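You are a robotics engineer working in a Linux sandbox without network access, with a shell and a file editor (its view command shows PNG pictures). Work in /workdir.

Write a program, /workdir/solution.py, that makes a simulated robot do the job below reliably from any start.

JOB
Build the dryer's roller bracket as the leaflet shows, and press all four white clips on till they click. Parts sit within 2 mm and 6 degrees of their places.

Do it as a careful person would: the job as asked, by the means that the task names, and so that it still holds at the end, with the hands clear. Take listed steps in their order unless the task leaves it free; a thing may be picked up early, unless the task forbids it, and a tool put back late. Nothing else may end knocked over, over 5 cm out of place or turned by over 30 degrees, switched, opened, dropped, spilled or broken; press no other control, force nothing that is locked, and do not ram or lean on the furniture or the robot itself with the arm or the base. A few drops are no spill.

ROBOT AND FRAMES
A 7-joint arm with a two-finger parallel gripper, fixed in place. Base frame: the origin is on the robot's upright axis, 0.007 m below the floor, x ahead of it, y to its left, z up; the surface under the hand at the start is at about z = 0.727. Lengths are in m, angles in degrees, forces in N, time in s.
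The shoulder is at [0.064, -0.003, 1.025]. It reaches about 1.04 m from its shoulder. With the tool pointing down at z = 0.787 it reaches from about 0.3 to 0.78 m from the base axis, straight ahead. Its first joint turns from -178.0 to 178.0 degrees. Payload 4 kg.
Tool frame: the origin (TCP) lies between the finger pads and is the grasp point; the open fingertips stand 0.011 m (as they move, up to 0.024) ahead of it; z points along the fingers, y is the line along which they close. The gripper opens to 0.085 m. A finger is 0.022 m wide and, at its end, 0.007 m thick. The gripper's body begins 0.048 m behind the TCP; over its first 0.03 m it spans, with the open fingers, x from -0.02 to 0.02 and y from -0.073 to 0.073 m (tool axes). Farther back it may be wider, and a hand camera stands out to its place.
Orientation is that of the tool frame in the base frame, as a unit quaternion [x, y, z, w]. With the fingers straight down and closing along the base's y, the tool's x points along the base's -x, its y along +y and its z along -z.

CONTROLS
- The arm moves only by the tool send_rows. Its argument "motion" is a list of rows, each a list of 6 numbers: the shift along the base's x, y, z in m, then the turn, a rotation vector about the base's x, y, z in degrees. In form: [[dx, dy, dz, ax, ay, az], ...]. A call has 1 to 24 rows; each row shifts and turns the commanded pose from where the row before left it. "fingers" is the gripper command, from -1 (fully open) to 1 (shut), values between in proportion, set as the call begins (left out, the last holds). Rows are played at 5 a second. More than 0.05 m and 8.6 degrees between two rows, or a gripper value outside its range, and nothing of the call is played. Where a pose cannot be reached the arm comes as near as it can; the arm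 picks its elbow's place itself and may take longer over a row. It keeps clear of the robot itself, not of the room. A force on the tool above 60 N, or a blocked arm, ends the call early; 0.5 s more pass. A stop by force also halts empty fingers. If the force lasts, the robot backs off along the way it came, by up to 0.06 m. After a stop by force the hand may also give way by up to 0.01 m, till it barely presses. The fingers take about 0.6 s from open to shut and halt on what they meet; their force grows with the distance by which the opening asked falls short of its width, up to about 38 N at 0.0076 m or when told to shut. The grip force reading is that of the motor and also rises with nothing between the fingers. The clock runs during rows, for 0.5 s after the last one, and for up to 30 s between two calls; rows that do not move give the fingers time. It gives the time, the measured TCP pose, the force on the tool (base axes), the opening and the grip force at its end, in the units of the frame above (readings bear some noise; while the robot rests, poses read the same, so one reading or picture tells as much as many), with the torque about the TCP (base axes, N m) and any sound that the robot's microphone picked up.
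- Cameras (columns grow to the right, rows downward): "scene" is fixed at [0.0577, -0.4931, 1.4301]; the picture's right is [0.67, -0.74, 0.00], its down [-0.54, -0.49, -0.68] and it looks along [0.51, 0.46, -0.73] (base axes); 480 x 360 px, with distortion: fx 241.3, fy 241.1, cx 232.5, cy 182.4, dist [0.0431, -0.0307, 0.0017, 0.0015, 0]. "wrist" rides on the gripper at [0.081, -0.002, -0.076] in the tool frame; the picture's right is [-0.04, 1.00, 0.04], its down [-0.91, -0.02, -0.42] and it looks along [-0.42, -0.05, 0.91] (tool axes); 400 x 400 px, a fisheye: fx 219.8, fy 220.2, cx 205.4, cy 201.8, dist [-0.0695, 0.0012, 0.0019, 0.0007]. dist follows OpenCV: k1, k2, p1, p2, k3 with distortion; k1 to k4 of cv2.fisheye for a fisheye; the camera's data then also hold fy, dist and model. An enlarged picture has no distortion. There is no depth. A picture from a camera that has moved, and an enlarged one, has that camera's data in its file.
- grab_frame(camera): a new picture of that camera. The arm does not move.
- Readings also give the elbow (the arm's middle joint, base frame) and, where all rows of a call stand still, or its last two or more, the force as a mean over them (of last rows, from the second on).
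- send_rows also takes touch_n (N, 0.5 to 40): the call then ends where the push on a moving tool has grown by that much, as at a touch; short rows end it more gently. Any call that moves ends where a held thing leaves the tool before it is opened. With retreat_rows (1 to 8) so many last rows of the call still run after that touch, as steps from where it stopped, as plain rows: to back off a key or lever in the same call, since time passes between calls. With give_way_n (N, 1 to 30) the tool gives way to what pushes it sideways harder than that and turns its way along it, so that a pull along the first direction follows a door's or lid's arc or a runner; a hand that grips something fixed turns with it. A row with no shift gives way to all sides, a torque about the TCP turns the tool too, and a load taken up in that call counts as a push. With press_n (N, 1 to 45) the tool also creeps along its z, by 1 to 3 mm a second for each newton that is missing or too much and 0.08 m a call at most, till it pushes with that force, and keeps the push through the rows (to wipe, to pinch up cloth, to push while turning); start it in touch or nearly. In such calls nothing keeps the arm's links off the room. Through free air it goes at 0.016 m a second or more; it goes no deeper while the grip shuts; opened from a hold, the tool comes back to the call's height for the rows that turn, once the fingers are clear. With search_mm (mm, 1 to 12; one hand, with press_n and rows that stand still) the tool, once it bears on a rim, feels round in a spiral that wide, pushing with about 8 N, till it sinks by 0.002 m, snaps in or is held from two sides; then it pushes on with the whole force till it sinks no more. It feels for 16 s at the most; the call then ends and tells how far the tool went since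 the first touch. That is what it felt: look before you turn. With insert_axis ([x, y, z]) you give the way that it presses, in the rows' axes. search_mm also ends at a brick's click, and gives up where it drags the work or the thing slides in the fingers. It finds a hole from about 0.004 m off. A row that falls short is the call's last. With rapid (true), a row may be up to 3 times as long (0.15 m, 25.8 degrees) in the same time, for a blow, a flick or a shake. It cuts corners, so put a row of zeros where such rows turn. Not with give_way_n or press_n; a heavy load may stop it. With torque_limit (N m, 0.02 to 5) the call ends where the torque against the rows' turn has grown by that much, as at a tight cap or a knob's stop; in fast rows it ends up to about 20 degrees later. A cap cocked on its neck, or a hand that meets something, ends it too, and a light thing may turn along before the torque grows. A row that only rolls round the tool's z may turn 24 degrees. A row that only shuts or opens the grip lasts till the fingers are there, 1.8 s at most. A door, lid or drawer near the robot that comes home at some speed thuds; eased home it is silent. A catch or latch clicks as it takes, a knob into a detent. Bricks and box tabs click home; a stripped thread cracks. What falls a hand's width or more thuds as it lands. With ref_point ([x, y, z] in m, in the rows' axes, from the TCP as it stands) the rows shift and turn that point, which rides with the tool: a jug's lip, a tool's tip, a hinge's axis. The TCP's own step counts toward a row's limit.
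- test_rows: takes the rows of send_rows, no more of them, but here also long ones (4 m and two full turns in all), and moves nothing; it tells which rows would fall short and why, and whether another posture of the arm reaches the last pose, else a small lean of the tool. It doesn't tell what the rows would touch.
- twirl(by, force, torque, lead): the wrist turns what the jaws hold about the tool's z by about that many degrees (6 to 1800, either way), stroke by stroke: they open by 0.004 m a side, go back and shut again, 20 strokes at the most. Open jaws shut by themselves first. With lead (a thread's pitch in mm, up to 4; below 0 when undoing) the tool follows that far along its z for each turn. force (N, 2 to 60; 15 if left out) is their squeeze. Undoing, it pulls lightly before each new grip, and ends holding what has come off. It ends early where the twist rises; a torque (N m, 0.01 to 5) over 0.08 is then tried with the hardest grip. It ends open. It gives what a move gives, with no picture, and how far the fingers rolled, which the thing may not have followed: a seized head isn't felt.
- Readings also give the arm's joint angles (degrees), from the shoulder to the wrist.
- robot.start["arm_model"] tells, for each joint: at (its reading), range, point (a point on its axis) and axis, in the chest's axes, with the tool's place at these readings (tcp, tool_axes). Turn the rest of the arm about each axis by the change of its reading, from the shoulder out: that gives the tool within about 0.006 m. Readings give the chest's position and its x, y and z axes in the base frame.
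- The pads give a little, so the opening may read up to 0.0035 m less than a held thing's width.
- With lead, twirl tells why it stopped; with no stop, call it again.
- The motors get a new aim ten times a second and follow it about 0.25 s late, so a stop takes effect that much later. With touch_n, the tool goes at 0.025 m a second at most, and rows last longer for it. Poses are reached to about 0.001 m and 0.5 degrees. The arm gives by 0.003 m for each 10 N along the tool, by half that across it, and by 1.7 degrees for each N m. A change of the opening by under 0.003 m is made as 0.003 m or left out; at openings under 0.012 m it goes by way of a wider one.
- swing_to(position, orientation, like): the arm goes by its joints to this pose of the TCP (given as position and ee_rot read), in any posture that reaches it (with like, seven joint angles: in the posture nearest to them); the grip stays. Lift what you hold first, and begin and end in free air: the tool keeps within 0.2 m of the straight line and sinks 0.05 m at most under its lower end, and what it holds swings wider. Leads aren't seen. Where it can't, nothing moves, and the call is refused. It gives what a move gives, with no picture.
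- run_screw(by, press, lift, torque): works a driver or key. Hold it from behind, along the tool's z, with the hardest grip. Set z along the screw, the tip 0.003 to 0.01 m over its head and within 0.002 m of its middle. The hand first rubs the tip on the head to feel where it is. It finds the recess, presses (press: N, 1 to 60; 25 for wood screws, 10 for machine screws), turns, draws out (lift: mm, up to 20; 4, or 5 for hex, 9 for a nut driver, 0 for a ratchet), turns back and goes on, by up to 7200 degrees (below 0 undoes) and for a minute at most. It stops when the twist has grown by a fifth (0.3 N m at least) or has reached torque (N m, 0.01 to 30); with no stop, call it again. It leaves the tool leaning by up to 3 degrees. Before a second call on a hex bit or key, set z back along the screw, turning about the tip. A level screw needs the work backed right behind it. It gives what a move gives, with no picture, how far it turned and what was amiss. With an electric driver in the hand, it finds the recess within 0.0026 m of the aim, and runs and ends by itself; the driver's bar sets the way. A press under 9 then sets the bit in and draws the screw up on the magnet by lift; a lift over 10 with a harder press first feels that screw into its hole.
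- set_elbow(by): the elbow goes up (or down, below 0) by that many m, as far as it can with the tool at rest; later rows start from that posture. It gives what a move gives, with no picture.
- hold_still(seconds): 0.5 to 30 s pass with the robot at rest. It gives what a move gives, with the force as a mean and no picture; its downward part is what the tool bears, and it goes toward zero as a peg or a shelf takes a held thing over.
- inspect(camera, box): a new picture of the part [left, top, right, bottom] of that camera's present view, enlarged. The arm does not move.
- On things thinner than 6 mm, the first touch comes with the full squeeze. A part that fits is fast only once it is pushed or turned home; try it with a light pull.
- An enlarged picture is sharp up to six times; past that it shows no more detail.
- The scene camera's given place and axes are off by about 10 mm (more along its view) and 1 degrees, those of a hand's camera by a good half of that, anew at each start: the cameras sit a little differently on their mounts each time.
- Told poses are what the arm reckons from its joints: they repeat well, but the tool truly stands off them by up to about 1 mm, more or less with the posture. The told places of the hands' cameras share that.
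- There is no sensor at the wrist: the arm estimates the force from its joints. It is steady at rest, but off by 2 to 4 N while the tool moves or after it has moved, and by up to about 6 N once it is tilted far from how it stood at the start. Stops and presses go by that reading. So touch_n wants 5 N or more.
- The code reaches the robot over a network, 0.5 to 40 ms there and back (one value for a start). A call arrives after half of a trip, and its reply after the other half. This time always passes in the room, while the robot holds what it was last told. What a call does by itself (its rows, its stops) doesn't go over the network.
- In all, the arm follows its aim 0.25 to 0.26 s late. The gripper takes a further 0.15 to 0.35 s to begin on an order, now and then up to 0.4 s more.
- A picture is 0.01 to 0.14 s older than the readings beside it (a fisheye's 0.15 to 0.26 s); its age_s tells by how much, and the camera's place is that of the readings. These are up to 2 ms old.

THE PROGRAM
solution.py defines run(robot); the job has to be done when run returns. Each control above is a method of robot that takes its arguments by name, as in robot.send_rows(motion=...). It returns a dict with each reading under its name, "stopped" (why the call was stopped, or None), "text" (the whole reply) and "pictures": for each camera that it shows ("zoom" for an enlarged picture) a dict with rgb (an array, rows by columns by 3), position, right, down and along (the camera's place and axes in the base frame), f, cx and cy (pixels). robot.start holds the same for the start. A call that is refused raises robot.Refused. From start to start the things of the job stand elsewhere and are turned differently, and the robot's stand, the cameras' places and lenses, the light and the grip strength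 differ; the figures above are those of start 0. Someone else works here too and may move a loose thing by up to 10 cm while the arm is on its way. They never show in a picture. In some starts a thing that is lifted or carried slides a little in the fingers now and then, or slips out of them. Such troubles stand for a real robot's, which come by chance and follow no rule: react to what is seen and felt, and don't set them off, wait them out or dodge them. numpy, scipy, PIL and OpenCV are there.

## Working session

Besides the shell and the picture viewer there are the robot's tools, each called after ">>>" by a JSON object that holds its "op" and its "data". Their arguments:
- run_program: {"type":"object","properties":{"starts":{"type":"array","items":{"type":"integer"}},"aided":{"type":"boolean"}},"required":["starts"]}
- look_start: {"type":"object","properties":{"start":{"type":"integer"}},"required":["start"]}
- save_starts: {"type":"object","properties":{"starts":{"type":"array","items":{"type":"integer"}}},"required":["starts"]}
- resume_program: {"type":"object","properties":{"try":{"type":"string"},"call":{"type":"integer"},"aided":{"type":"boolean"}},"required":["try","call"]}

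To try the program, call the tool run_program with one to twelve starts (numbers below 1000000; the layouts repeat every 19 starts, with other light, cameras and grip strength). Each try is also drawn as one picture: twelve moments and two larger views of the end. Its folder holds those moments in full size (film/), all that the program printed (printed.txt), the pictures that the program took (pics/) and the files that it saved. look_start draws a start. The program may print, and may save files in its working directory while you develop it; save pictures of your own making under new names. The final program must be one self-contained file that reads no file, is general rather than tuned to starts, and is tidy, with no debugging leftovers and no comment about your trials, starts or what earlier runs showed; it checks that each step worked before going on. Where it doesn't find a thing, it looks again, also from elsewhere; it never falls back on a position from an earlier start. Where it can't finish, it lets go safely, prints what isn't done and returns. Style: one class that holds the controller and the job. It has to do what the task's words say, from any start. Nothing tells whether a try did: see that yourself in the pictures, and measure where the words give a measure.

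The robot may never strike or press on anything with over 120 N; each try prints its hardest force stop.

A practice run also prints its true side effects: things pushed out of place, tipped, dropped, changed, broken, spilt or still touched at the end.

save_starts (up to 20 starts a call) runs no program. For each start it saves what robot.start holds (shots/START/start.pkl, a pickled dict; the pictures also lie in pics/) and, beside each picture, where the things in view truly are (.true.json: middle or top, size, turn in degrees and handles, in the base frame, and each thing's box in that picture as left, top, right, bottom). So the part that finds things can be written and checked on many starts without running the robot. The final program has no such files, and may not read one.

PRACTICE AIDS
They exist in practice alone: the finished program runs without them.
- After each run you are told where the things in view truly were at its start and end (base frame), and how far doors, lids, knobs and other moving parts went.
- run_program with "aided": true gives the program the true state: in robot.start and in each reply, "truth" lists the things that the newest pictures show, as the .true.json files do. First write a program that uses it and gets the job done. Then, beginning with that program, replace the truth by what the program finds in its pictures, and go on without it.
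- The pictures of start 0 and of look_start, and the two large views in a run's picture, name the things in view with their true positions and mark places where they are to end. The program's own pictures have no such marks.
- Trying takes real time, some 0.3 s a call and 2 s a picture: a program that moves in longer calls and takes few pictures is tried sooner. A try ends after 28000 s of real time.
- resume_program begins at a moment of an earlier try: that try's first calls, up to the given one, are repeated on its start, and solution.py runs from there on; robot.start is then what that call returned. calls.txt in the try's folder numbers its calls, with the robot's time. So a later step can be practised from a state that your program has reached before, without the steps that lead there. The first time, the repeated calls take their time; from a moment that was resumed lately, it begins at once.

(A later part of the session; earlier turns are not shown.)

```bash
cd /workdir && cat src/g_find.py src/h_pick.py
```

```text
    # ------------------------------------------------------------ finding

    def ground(self, points):
        """The height of the table, the mat, the plate or a mounted wheel under some points."""
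        heights = -MAT_THICKNESS * (depth_in(self.mat, points) < -MAT_RIM)
        places = local(self.bracket, points)[..., :2] / self.scale
        heights = np.where(np.all(np.abs(places) < BRACKET_HALF, axis=-1), PLATE_HEIGHT, heights)
        for kind, post, height in self.done:
            if kind in ("roller", "pulley"):
                on_wheel = norm(places - (POSTS[post].x, POSTS[post].y)) < PARTS[kind].radius
                heights = np.where(on_wheel, height + PARTS[kind].height, heights)
        return self.level + heights * self.scale

    def scenery(self, points):
        """How high the tub beside the mat and the leaflet behind it stand over some points."""
        x, y, _ = np.moveaxis(local(self.mat.pose, points), -1, 0)
        tub = 60.0 * ((x > self.mat.length / 2 + 26) & (y > -self.mat.width / 2 - 20))
        return np.maximum(tub, (x > 70) * np.clip(1.7 * (y - self.mat.width / 2 - 10), 0, 280))

    def middle(self, kind, pose):
        return carry(pose, PARTS[kind].height / 2 * self.scale * UP)

    def seat(self, post, height):
        """The pose at a height on a post."""
        return self.bracket @ pose_at(np.array([POSTS[post].x, POSTS[post].y, height]) * self.scale)

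    def mounted(self):
        """Shapes and poses of what is on the bracket."""
        return [(self.kit[kind], self.seat(post, height)) for kind, post, height in self.done]

    def identify(self, view, kind, point, radius, floors=(), sharp_views=()):
        """The part of this kind that a view shows within `radius` of a point, or None.

        It may stand on the ground, on its peg, or at one of the heights in `floors`.
        """
        shape, best = self.kit[kind], None
        floors = [*floors, self.ground(point) + PARTS[kind].peg * self.scale, self.ground(point)]
        floors = [z for index, z in enumerate(floors) if all(abs(z - other) > 3 for other in floors[:index])]
        for tipped in (False, True):
            poses = [shifted(stance, (*point[:2], z)) for z in floors[:1 if sharp_views else None]
                     for stance in stances(kind, self.scale, tipped)]
            if tipped and best and best.score > SURE:
                break
            for match in search_shape(view, shape, poses, radius, 2.0 if radius > 100 else 0.7)[:6 + 6 * tipped]:
                fit = fit_part(sharp_views or [view], kind, shape, match.pose)
                if fit.score > (best.score + 0.03 * tipped if best else FOUND) and fit.weakest > 0.3 \
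                        and has_colour(view, kind, shape, fit.pose, self.scale):
                    best = make_part(kind, fit.pose, fit.score)
                    best.weakest = fit.weakest  # DEBUG
        return best

    def spot(self, view, kind, any_stance=False):
        """The parts of a kind in a view from above."""
        if kind == "arm":
            return [part for part in [self.identify(view, kind, view.pose[:3, 3], 130)] if part]
        size, places, found = PARTS[kind], [], []
        for floor in (size.peg, -MAT_THICKNESS) + (POSTS["pivot"].shoulder, POSTS["stud"].shoulder) * any_stance:
            places += likely_places(view, kind, self.kit[kind], self.level + (floor + size.height) * self.scale)
        places = [point for _, point in sorted(places, key=lambda place: -place[0])]
        if any_stance:
            places += lumps(view, size.radius, self.level + size.radius)
        for index, point in enumerate(places):
            if all(norm((point - other)[:2]) > 10 for other in places[:index]) and not self.scenery(point) \
                    and in_picture(view, project(view, point + ring(0.7 * size.radius, 0))).all():
                found.append(self.identify(view, kind, point, 12))
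        return [part for part in found if part]

    def covers(self, kind, pose, part):
        """Whether a part's middle lies inside a thing, so that it can only be a detail of that."""
        x, y, _ = local(pose, self.middle(part.kind, part.pose)) / self.scale
        if kind == "arm":
            return abs(x + 17) < 70 and abs(y) < 14 and part.kind in ("arm", "bushing")
        return np.hypot(x, y) < 11

    def remember(self, parts):
        """Adds those parts to the loose ones that are neither known nor mounted."""
        for part in sorted(parts, key=lambda part: (part.kind != "arm", -part.score)):
            known = [(other.kind, other.pose) for other in self.loose]
            known += [(kind, self.seat(post, height)) for kind, post, height in self.done]
            if not any(self.covers(kind, pose, part) for kind, pose in known):
                self.loose.append(part)

    def look_down(self, point):
        """A view of the table around a point; None if the arm cannot get there."""
        goals = [self.above(point, 330, self.bearing(point), lean) for lean in (10, 25, 40)]
        goal = next((goal for goal in goals if self.slack(goal) > 20), None)
        if goal is None or norm(goal[:2, 3] - self.shoulder[:2]) < 260:
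            return None
        self.travel(goal)
        return self.close_view(point, 140)

    def measure_mat(self, views):
        """Takes the mat's place and size, and what stands on it, from views that cover it."""
        plan = make_plan(mosaic(views, self.mat.pose[:3, 3], 520, 1.5), self.mat.pose, 440, 1.0)
        blueness = excess(plan.rgb, 2, 0)
        blue = blueness > 0.5 * np.median(blueness[depth_in(self.mat, plan.points) > 0])
        mat = max(blobs(plan, ndimage.binary_opening(blue, iterations=2)), key=lambda blob: blob.area)
        self.trace("mat", mat.length, mat.width, "scale", self.scale * 330, mat.length / MAT_LENGTH * 330)  # DEBUG
        if abs(mat.length / MAT_LENGTH - self.scale) < 0.015:
            mat.pose = mat.pose @ pose_at(yaw=180 * (mat.pose[:3, 1] @ self.mat.pose[:3, 1] < 0))
            self.mat, self.scale = mat, mat.length / MAT_LENGTH
            self.kit = make_kit(self.scale)
        raised = ndimage.binary_opening((blueness < 0) & (depth_in(self.mat, plan.points) > 3), iterations=2)
        self.fixtures = plan.points[::3, ::3][raised[::3, ::3]] + 12 * UP

    def find_bracket(self, views):
        whole = mosaic(views, self.mat.pose[:3, 3] + 19 * self.scale * UP, 520, 1.5)
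        poses = [pose_at(self.mat.pose[:3, 3], yaw) for yaw in range(180)]
        fits = [fit_shape(views, self.kit["bracket"], match.pose @ pose_at(yaw=flip), (3, 3, 0.5, 0, 0, 2))
                for match in search_shape(whole, self.kit["bracket"], poses, 380, 2.0)[:3] for flip in (0, 180)]
        best = max(fits, key=score_of)
        self.trace("bracket", best.pose[:3, 3], heading(best.pose[:3, 0]), np.array([f.score for f in fits]))  # DEBUG
        if best.score < FAINT:
            raise RuntimeError("the bracket was not found")
        self.bracket = best.pose

    def survey(self, places, missing=None):
        """Looks the table over and finds the bracket and all loose parts anew, hardest those of a missing kind."""
        views = [view for view in (self.look_down(carry(self.mat.pose, (x, y, 0))) for x, y in places) if view]
        self.measure_mat(views)
        self.find_bracket(views)
        start = carry(self.mat.pose, (0, 10 - self.mat.width / 2, 11 * self.scale))
        arm = self.identify(mosaic(views, start, 560, 1.5), "arm", start, 440, sharp_views=views)
        self.loose = []
        self.remember([arm] * bool(arm) + [part for view in views for kind in PARTS if kind != "arm"
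                                           for part in self.spot(view, kind, kind == missing)])
        for part in self.loose:
            if not PARTS[part.kind].peg:
                away = norm((self.fixtures - self.middle(part.kind, part.pose))[:, :2])
                self.fixtures = self.fixtures[away > PARTS[part.kind].radius + 0.5 * PARTS[part.kind].height]
        self.trace("loose", *[f"{p.kind[0]}{p.score * 100:.0f}" for p in self.loose])  # DEBUG

    def examine(self, part, yaw, floors=()):
        """Looks straight down on a part from close; returns the view, or None if the part has gone."""
        size, point = PARTS[part.kind], self.middle(part.kind, part.pose)
        self.travel(min((self.raised(self.above(point, 3.2 * size.radius, turn, lean)) for lean in (0, 10, 20, 30)
                         for turn in (yaw, self.bearing(point))),
                        key=lambda hand: self.strain(hand) + abs(wrap(heading(hand[:3, 0]) - yaw)) / 10))
        view = self.close_view(point, size.radius + 22)
        seen = self.identify(view, part.kind, point, 20, [part.pose[2, 3], *floors])
        self.mark(part.kind, seen, "examine")  # DEBUG
        if seen is None:
            return None
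        part.pose, part.score = seen.pose, seen.score
        return view

    def post_views(self, point, hand, radius, forward=35, aside=55):
        """Views of a point on a post from the left and from the right, with the hand turned like `hand`."""
        views = []
        for side in (-aside, aside):
            eye = carry(pose_at(point, heading(hand[:3, 0])), (forward, side, 0))
            self.travel(self.within_reach(self.raised(shifted(hand, eye - (hand @ self.camera @ self.mount)[:3, 3]))))
            views.append(self.close_view(point, radius))
            views[-1].screens = self.mounted() + [self.hand_screen()]
        return views

    def locate(self, views, kind, pose):
        """Measures a part that two views show near a pose."""
        shape = self.kit[kind]
        pose = max((fit_part(views, kind, shape, shifted(pose, lift * UP)) for lift in (0, -3, 3, -7, 7)),
                   key=score_of).pose
        if tilt_of(pose) < (1.5 if kind == "arm" else 5):
            pose = pose_at(pose[:3, 3], heading(pose[:3, 0]))
        return triangulate(views, shape, [pose, pose], PARTS[kind].height / 2 * self.scale * UP)

    def measure_post(self, name, hand):
        """Looks at a post from two sides and moves the bracket's pose onto it; tells whether it was seen."""
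        shape, point = self.kit[name], self.seat(name, POSTS[name].shoulder)[:3, 3]
        for forward, aside in ((35, 55), (5, 60)):
            views = self.post_views(point, hand, 20, forward, aside)
            poses = [search_shape(view, shape, [self.bracket], 8, 0.25)[0].pose for view in views]
            fit = triangulate(views, shape, poses, local(self.bracket, point + 4 * UP))
            self.mark(name, fit, "post", self.bracket, 2)  # DEBUG
            if fit.score > FAINT and fit.miss < 1.2 and abs(fit.pose[2, 3] - self.level) < 3:
                self.bracket = fit.pose
                return True
        return False

    # ------------------------------------------------------------ choosing a grip

    def strain(self, hand):
        """A cost for how hard a pose is on the arm."""
        roll = abs(wrap(heading(hand[:3, 1]) + 90 - self.bearing(hand[:3, 3])))
        short = max(28 - self.slack(hand), 0)
        return ((short / 8) ** 4 + (roll / 70) ** 2 + (max(roll - 140, 0) / 5) ** 2
                + ((180 - tilt_of(hand)) / 12) ** 2)

    def obstacles(self, point, but=None):
        """Points on the tops of what stands around a point."""
        steps = np.arange(-180, 181, 4.0)
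        grid = point + np.dstack(np.meshgrid(steps, steps)).reshape(-1, 2) @ self.mat.pose[:3, :2].T
        grid[:, 2] = self.ground(grid) + self.scenery(grid)
        things = [(self.kit[part.kind], part.pose) for part in self.loose if part is not but]
        things += self.mounted() + [(self.kit["bracket"], self.bracket)]
        points = np.vstack([grid, self.fixtures] + [carry(pose, shape.points) for shape, pose in things])
        return points[norm((points - point)[:, :2]) < 180]

    @staticmethod
    def crowding(hand, width, gap, obstacles):
        """A cost for how near the hand and its camera come to some points."""
        points = local(hand, obstacles)
        boxes = np.vstack([hand_boxes(width, gap), [CAMERA_BOX]])
        aside = np.maximum(boxes[:, None, 0, :2] - points[:, :2], points[:, :2] - boxes[:, None, 1, :2]).max(axis=2)
        room = np.maximum(aside, 3 * (points[:, 2] - boxes[:, None, 1, 2])).min(axis=1, initial=99)
        return float(np.sum(np.clip(5 - room, 0, None) ** 2))

    def grip_on(self, part, step, yaw, lean):
        """The tool's pose, in the part's frame, that takes the part across its middle."""
        size, tip = PARTS[part.kind], fingertip(PARTS[part.kind].width * self.scale)
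        if lean > MOST_LEAN and not part.upside_down:
            return hand_pose(size.height / 2 * self.scale * UP, yaw, lean, (0, 0, tip - size.width / 4))
        bite = max(size.bite, step.height + 1.7 - entry_of(step))
        if tilt_of(part.pose) < 8:
            bite = max(bite, min(self.ground(part.pose[:3, 3]) - part.pose[2, 3], 0) - 0.6)
        back = 0.0 if size.period else np.clip(lean / 4, -5, 5)
        point = (bite + (FINGER_HALF_WIDTH - abs(back)) * abs(direction(lean)[1])) * UP
        if part.kind == "clip":
            point += 3.6 * self.scale * direction(90 - 2 * yaw) + part.upside_down * (10 * direction(yaw) + UP)
        return hand_pose(point, yaw, lean, (-back, 0, tip))

    def weakness(self, kind, grip):
        """A cost for a grip in which the arm would droop, or that would only nip a thin part."""
        if kind == "arm":
            return 6 * grip[1, 1] ** 2
        edge = grip[2, 3] + (fingertip(PARTS[kind].width * self.scale) + grip[:2, 2] @ grip[:2, 3]) / grip[2, 2]
        return 3 * max(edge + 2 - PARTS[kind].height / 2, 0) ** 2

    def best_turn(self, step, grip):
        """The turn on its seat, of those that the part's symmetry allows, that is easiest with this grip."""
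        seat = self.seat(step.post, step.height)
        turns = [pose_at(yaw=yaw) for yaw in range(0, 360, PARTS[step.kind].period or 15)]
        return min(turns, key=lambda turn: self.strain(seat @ turn @ grip))

    def seat_strain(self, step, grip):
        """How hard it is to mount a part with this grip; at most as hard as to take it anew."""
        if 180 - tilt_of(grip) > MOST_LEAN:
            return REGRIP_COST
        return min(self.strain(self.seat(step.post, step.height) @ self.best_turn(step, grip) @ grip), REGRIP_COST)

    def plan_grip(self, part, step):
        """The grip, and the gap beside each finger, that keep clearest and reach both part and seat."""
        width = PARTS[part.kind].width * self.scale
        obstacles = self.obstacles(part.pose[:3, 3], part)
        if tilt_of(part.pose) < 8:
            obstacles = obstacles[obstacles[:, 2] > part.pose[2, 3] + (5 if PARTS[part.kind].peg else 3)]
        options, leans = [], (-20, -10, 0, 5, 10, 15, 20, 26) + (45, 60, 75) * (tilt_of(part.pose) > 30)
        for yaw in range(0, 360, 60 if part.kind == "clip" else 15):
            for lean in (72,) if part.upside_down else leans:
                grip = self.grip_on(part, step, yaw, lean)
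                strain = self.strain(part.pose @ grip) + self.seat_strain(step, grip)
                options.append((strain + self.weakness(part.kind, grip), grip))
        best = SimpleNamespace(cost=np.inf)
        for strain, grip in sorted(options, key=lambda option: option[0]):
            for gap, risk in ((8, 0), (5, 1.5), (3, 5)):
                if strain + risk < best.cost:
                    cost = strain + risk + self.crowding(part.pose @ grip, width, gap, obstacles)
                    if cost < best.cost:
                        best = SimpleNamespace(cost=cost, crowding=cost - strain, grip=grip, gap=gap)
        return best

    # ------------------------------------------------------------ picking

    def settle(self, goal, tolerance, **options):
        """Comes down onto a pose, and does so again while friction leaves the tool beside it."""
        arrived = self.move(goal, pace=12, rest=2, **options)
        for _ in range(3):
            if not arrived or (apart(goal, self.hand) < tolerance and abs((goal - self.hand)[2, 3]) < 0.8):
                break
            if (self.hand - goal)[2, 3] > 1.6:
                return False
            self.trim_aim()
            arrived = self.move(shifted(goal, 3 * UP + 1.5 * (goal - self.hand)[:3, 3]), goal, pace=6, rest=2)
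        return arrived

    def withdraw(self):
        """Rises straight up to where the hand passes over everything."""
        for _ in range(2):
            if (self.raised(self.aim) - self.aim)[2, 3] > 1:
                self.move(self.raised(self.aim), pace=20)

    def hand_screen(self):
        return make_shape(1, blocks=hand_boxes(self.opening, 0)[[0, 1, 4, 5]]), self.hand

    def take(self, part, step):
        """Picks a part up; tells whether the fingers got hold of it."""
        size = PARTS[part.kind]
        width = size.width * self.scale
        from_above = self.examine(part, heading((part.pose @ self.plan_grip(part, step).grip)[:3, 0]))
        if from_above is None:
            self.forget(part)
            self.look_for(part.kind, part.pose[:3, 3])
            return False
        plan = self.plan_grip(part, step)
        self.travel(shifted(part.pose @ plan.grip, (size.height + 22) * UP), opening=width + 2 * plan.gap)
        views = [from_above, self.close_view(self.middle(part.kind, part.pose), min(size.radius + 8, 55))]
        views[1].screens = [self.hand_screen()]
        fit = self.locate(views, part.kind, part.pose)
        self.mark(part.kind, fit, "hover", part.pose, 2)  # DEBUG
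        if fit.score < FAINT or fit.miss > 1.5:
            return False
        part.pose, goal = fit.pose, fit.pose @ plan.grip
        if on_edge(part) or (plan.crowding > 60 / (1 + 5 * part.failures) and self.lies_free(part)):
            self.drag(part)
            return False
        self.trace("plan", plan.cost, plan.crowding, "gap", plan.gap, "lean", 180 - tilt_of(plan.grip), "slack", self.slack(goal))  # DEBUG
        self.move(shifted(goal, (size.height + 6) * UP))
        if not self.settle(goal, 0.8, touch_n=8):
            self.withdraw()
            return False
        return self.close_on(part, plan)

    def close_on(self, part, plan):
        """Shuts the fingers on a part and lifts it; lets go of anything else."""
        size = PARTS[part.kind]
        self.send([STILL] * 4, opening=max(size.width * self.scale - 10, 0))
        grip, start = np.linalg.inv(part.pose) @ self.hand, self.aim
        grip = shifted(grip, grip[:3, 1] * (grip[:3, 1] @ (plan.grip - grip)[:3, 3]))
        self.trace("closed", self.opening - size.width * self.scale, self.reading["gripper_force"], (grip - plan.grip)[:3, 3], self.reading["ft_force"])  # DEBUG
        if part.upside_down:
            grip = pose_at(size.height * self.scale * UP, turn=(0, 180, 0)) @ grip
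        self.held = SimpleNamespace(kind=part.kind, grip=grip, place=self.hand[:3, 3])
        if self.holding():
            self.move(shifted(start, 12 * UP), pace=5, rest=0)
            if (self.aim - self.hand)[2, 3] < 6:
                self.forget(part)
                self.withdraw()
                return True
            self.move(start)
        self.let_go(plan.gap)
        return False

    def let_go(self, gap=5.0):
        kind, self.held = self.held.kind, None
        self.send([STILL] * 3, opening=PARTS[kind].width * self.scale + 2 * gap)
        self.withdraw()

    def room_at(self, spot, but=None):
        """How far the ground round a spot is level and bare."""
        points = self.obstacles(spot, but)
        return norm((points - spot)[abs(points[:, 2] - self.ground(spot)) > 2, :2]).min(initial=60)

    def set_down(self):
        """Lowers the held part onto a free spot of the mat, as level as the hand can hold it."""
        kind, in_hand, options = self.held.kind, np.linalg.inv(self.held.grip), []
        hand = min((hand_pose((0, 0, 0), 0, lean, self.middle(kind, in_hand)) for lean in range(-45, 51, 5)),
                   key=lambda hand: tilt_of(hand @ in_hand))
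        points = np.vstack([carry(hand @ in_hand, np.vstack([self.kit[kind].points, (0, 0, 0)])),
                            finger_corners(hand, self.opening)])
        hand = shifted(hand, (1 - points[:, 2].min()) * UP)
        for spot in carry(self.mat.pose, [(x, y, 0) for x in range(-330, 331, 30) for y in range(-105, 106, 30)]):
            obstacles, room = self.obstacles(spot), self.room_at(spot)
            obstacles = obstacles[obstacles[:, 2] > self.level + 2]
            for turn in range(-90, 91, 30):
                goal = pose_at(spot, self.bearing(spot) + turn) @ hand
                options.append((self.strain(goal) + self.crowding(goal, self.opening, 5, obstacles)
                                + apart(goal, self.hand) / 100 - room, goal))
        goal = min(options, key=lambda option: option[0])[1]
        self.trace("SETDOWN", goal[:3, 3], tilt_of(hand @ in_hand), min(o[0] for o in options))  # DEBUG
        self.travel(shifted(goal, 25 * UP))
        self.move(goal, pace=6, touch_n=8)

    def lies_free(self, part):
        """Whether a part rests on the ground rather than on a peg or a post."""
        known = any(other is part for other in self.loose)
        return known and (not PARTS[part.kind].peg or part.pose[2, 3] < self.ground(part.pose[:3, 3]) + 4)

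    def drag(self, part):
        """Slides a part, with the fingertips on top of it, to where it has room; one on its edge falls over."""
        points = carry(part.pose, self.kit[part.kind].points)
        top, ways, lead = np.r_[points[:, :2].mean(axis=0), points[:, 2].max()], ring(1, 0), 0
        if on_edge(part):
            ways, lead = np.outer((1, -1), direction(heading(part.pose[:3, 2]))), 16
        way = max(ways, key=lambda way: sum(self.room_at(top + length * way, part) for length in (12, 25)))
        start = min((hand_pose(top - lead * way - (3.5 + lead / 4) * UP, heading(way) + turn, lean, (0, 0, fingertip(0)))
                     for turn in (-90, 0, 90, 180) for lean in (0, 10, 20)), key=self.strain)
        self.trace("DRAG", part.kind, top, way)  # DEBUG
        self.travel(shifted(start, 15 * UP), opening=0)
        self.move(start, pace=6, touch_n=8)
        self.move(shifted(self.aim, 25 * way), pace=5, touch_n=12)
        self.withdraw()
        self.forget(part)
        self.look_for(part.kind, top)

    def forget(self, part):
        self.loose = [other for other in self.loose if other is not part]

    def look_for(self, kind, point):
        """Looks for a part of a kind around the place where it has gone missing."""
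        view, known = self.look_down(np.r_[point[:2], self.level]), len(self.loose)
        self.remember(self.spot(view, kind, any_stance=True) if view else [])
        del self.loose[known + 1:]
        for part in self.loose[known:]:
            part.stray = True
        self.mark(kind, self.loose[known] if self.loose[known:] else None, "found")  # DEBUG

    def choose(self, kind):
        """The most promising loose part of a kind; surveys the table if none is known."""
        for places in (None, NEAR_SURVEY, NEAR_SURVEY + FAR_SURVEY):
            if places:
                self.survey(places, kind)
            parts = [part for part in self.loose if part.kind == kind and part.failures < 3]
            if parts:
                return max(parts, key=lambda part: part.score + 0.5 * part.stray - 0.2 * part.failures)
        raise RuntimeError(f"no loose {kind} was found")

    def measure_grip(self):
        """Measures how the part sits in the fingers; tells whether it was seen there."""
        kind = self.held.kind
        shape, pose = self.kit[kind], self.hand @ np.linalg.inv(self.held.grip)
        if kind == "arm":
            views = [self.close_view(carry(pose, (x * self.scale, 0, 3)), 32) for x in (-64, 24)]
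        else:
            views = [self.close_view(self.middle(kind, pose), PARTS[kind].radius + 10)]
        for view in views:
            view.screens = [self.hand_screen()]
        fit = fit_shape(views, shape, pose, freedom(kind, 0.5, 0.05, 3 * (kind == "arm")))
        self.mark(kind, fit, "held", pose, len(views))  # DEBUG
        swung = [pose_at(pose[:3, 3] + rise * UP, turn=angle * self.hand[:3, 1]) @ shifted(pose, -pose[:3, 3])
                 for rise in (0, -5) for angle in (0, -8, 8, -18, 18)]
        guesses = [pose] + [match.pose for match in search_shape(views[0], shape, swung, 10, 0.4)[:4]]
        slid = max((fit_shape(views, shape, guess, freedom(kind, 3, 3, 6)) for guess in guesses), key=score_of)
        self.mark(kind, slid, "free", pose, 0)  # DEBUG
        if slid.score > fit.score + 0.3 * (kind != "arm") * (1 - min(apart(fit.pose, pose), 1.1) ** 2):
            fit = slid
            self.mark(kind, fit, "SLID", pose, len(views))  # DEBUG
        if fit.score > FAINT:
            self.held.grip = np.linalg.inv(fit.pose) @ self.hand
        return fit.score > FAINT
```

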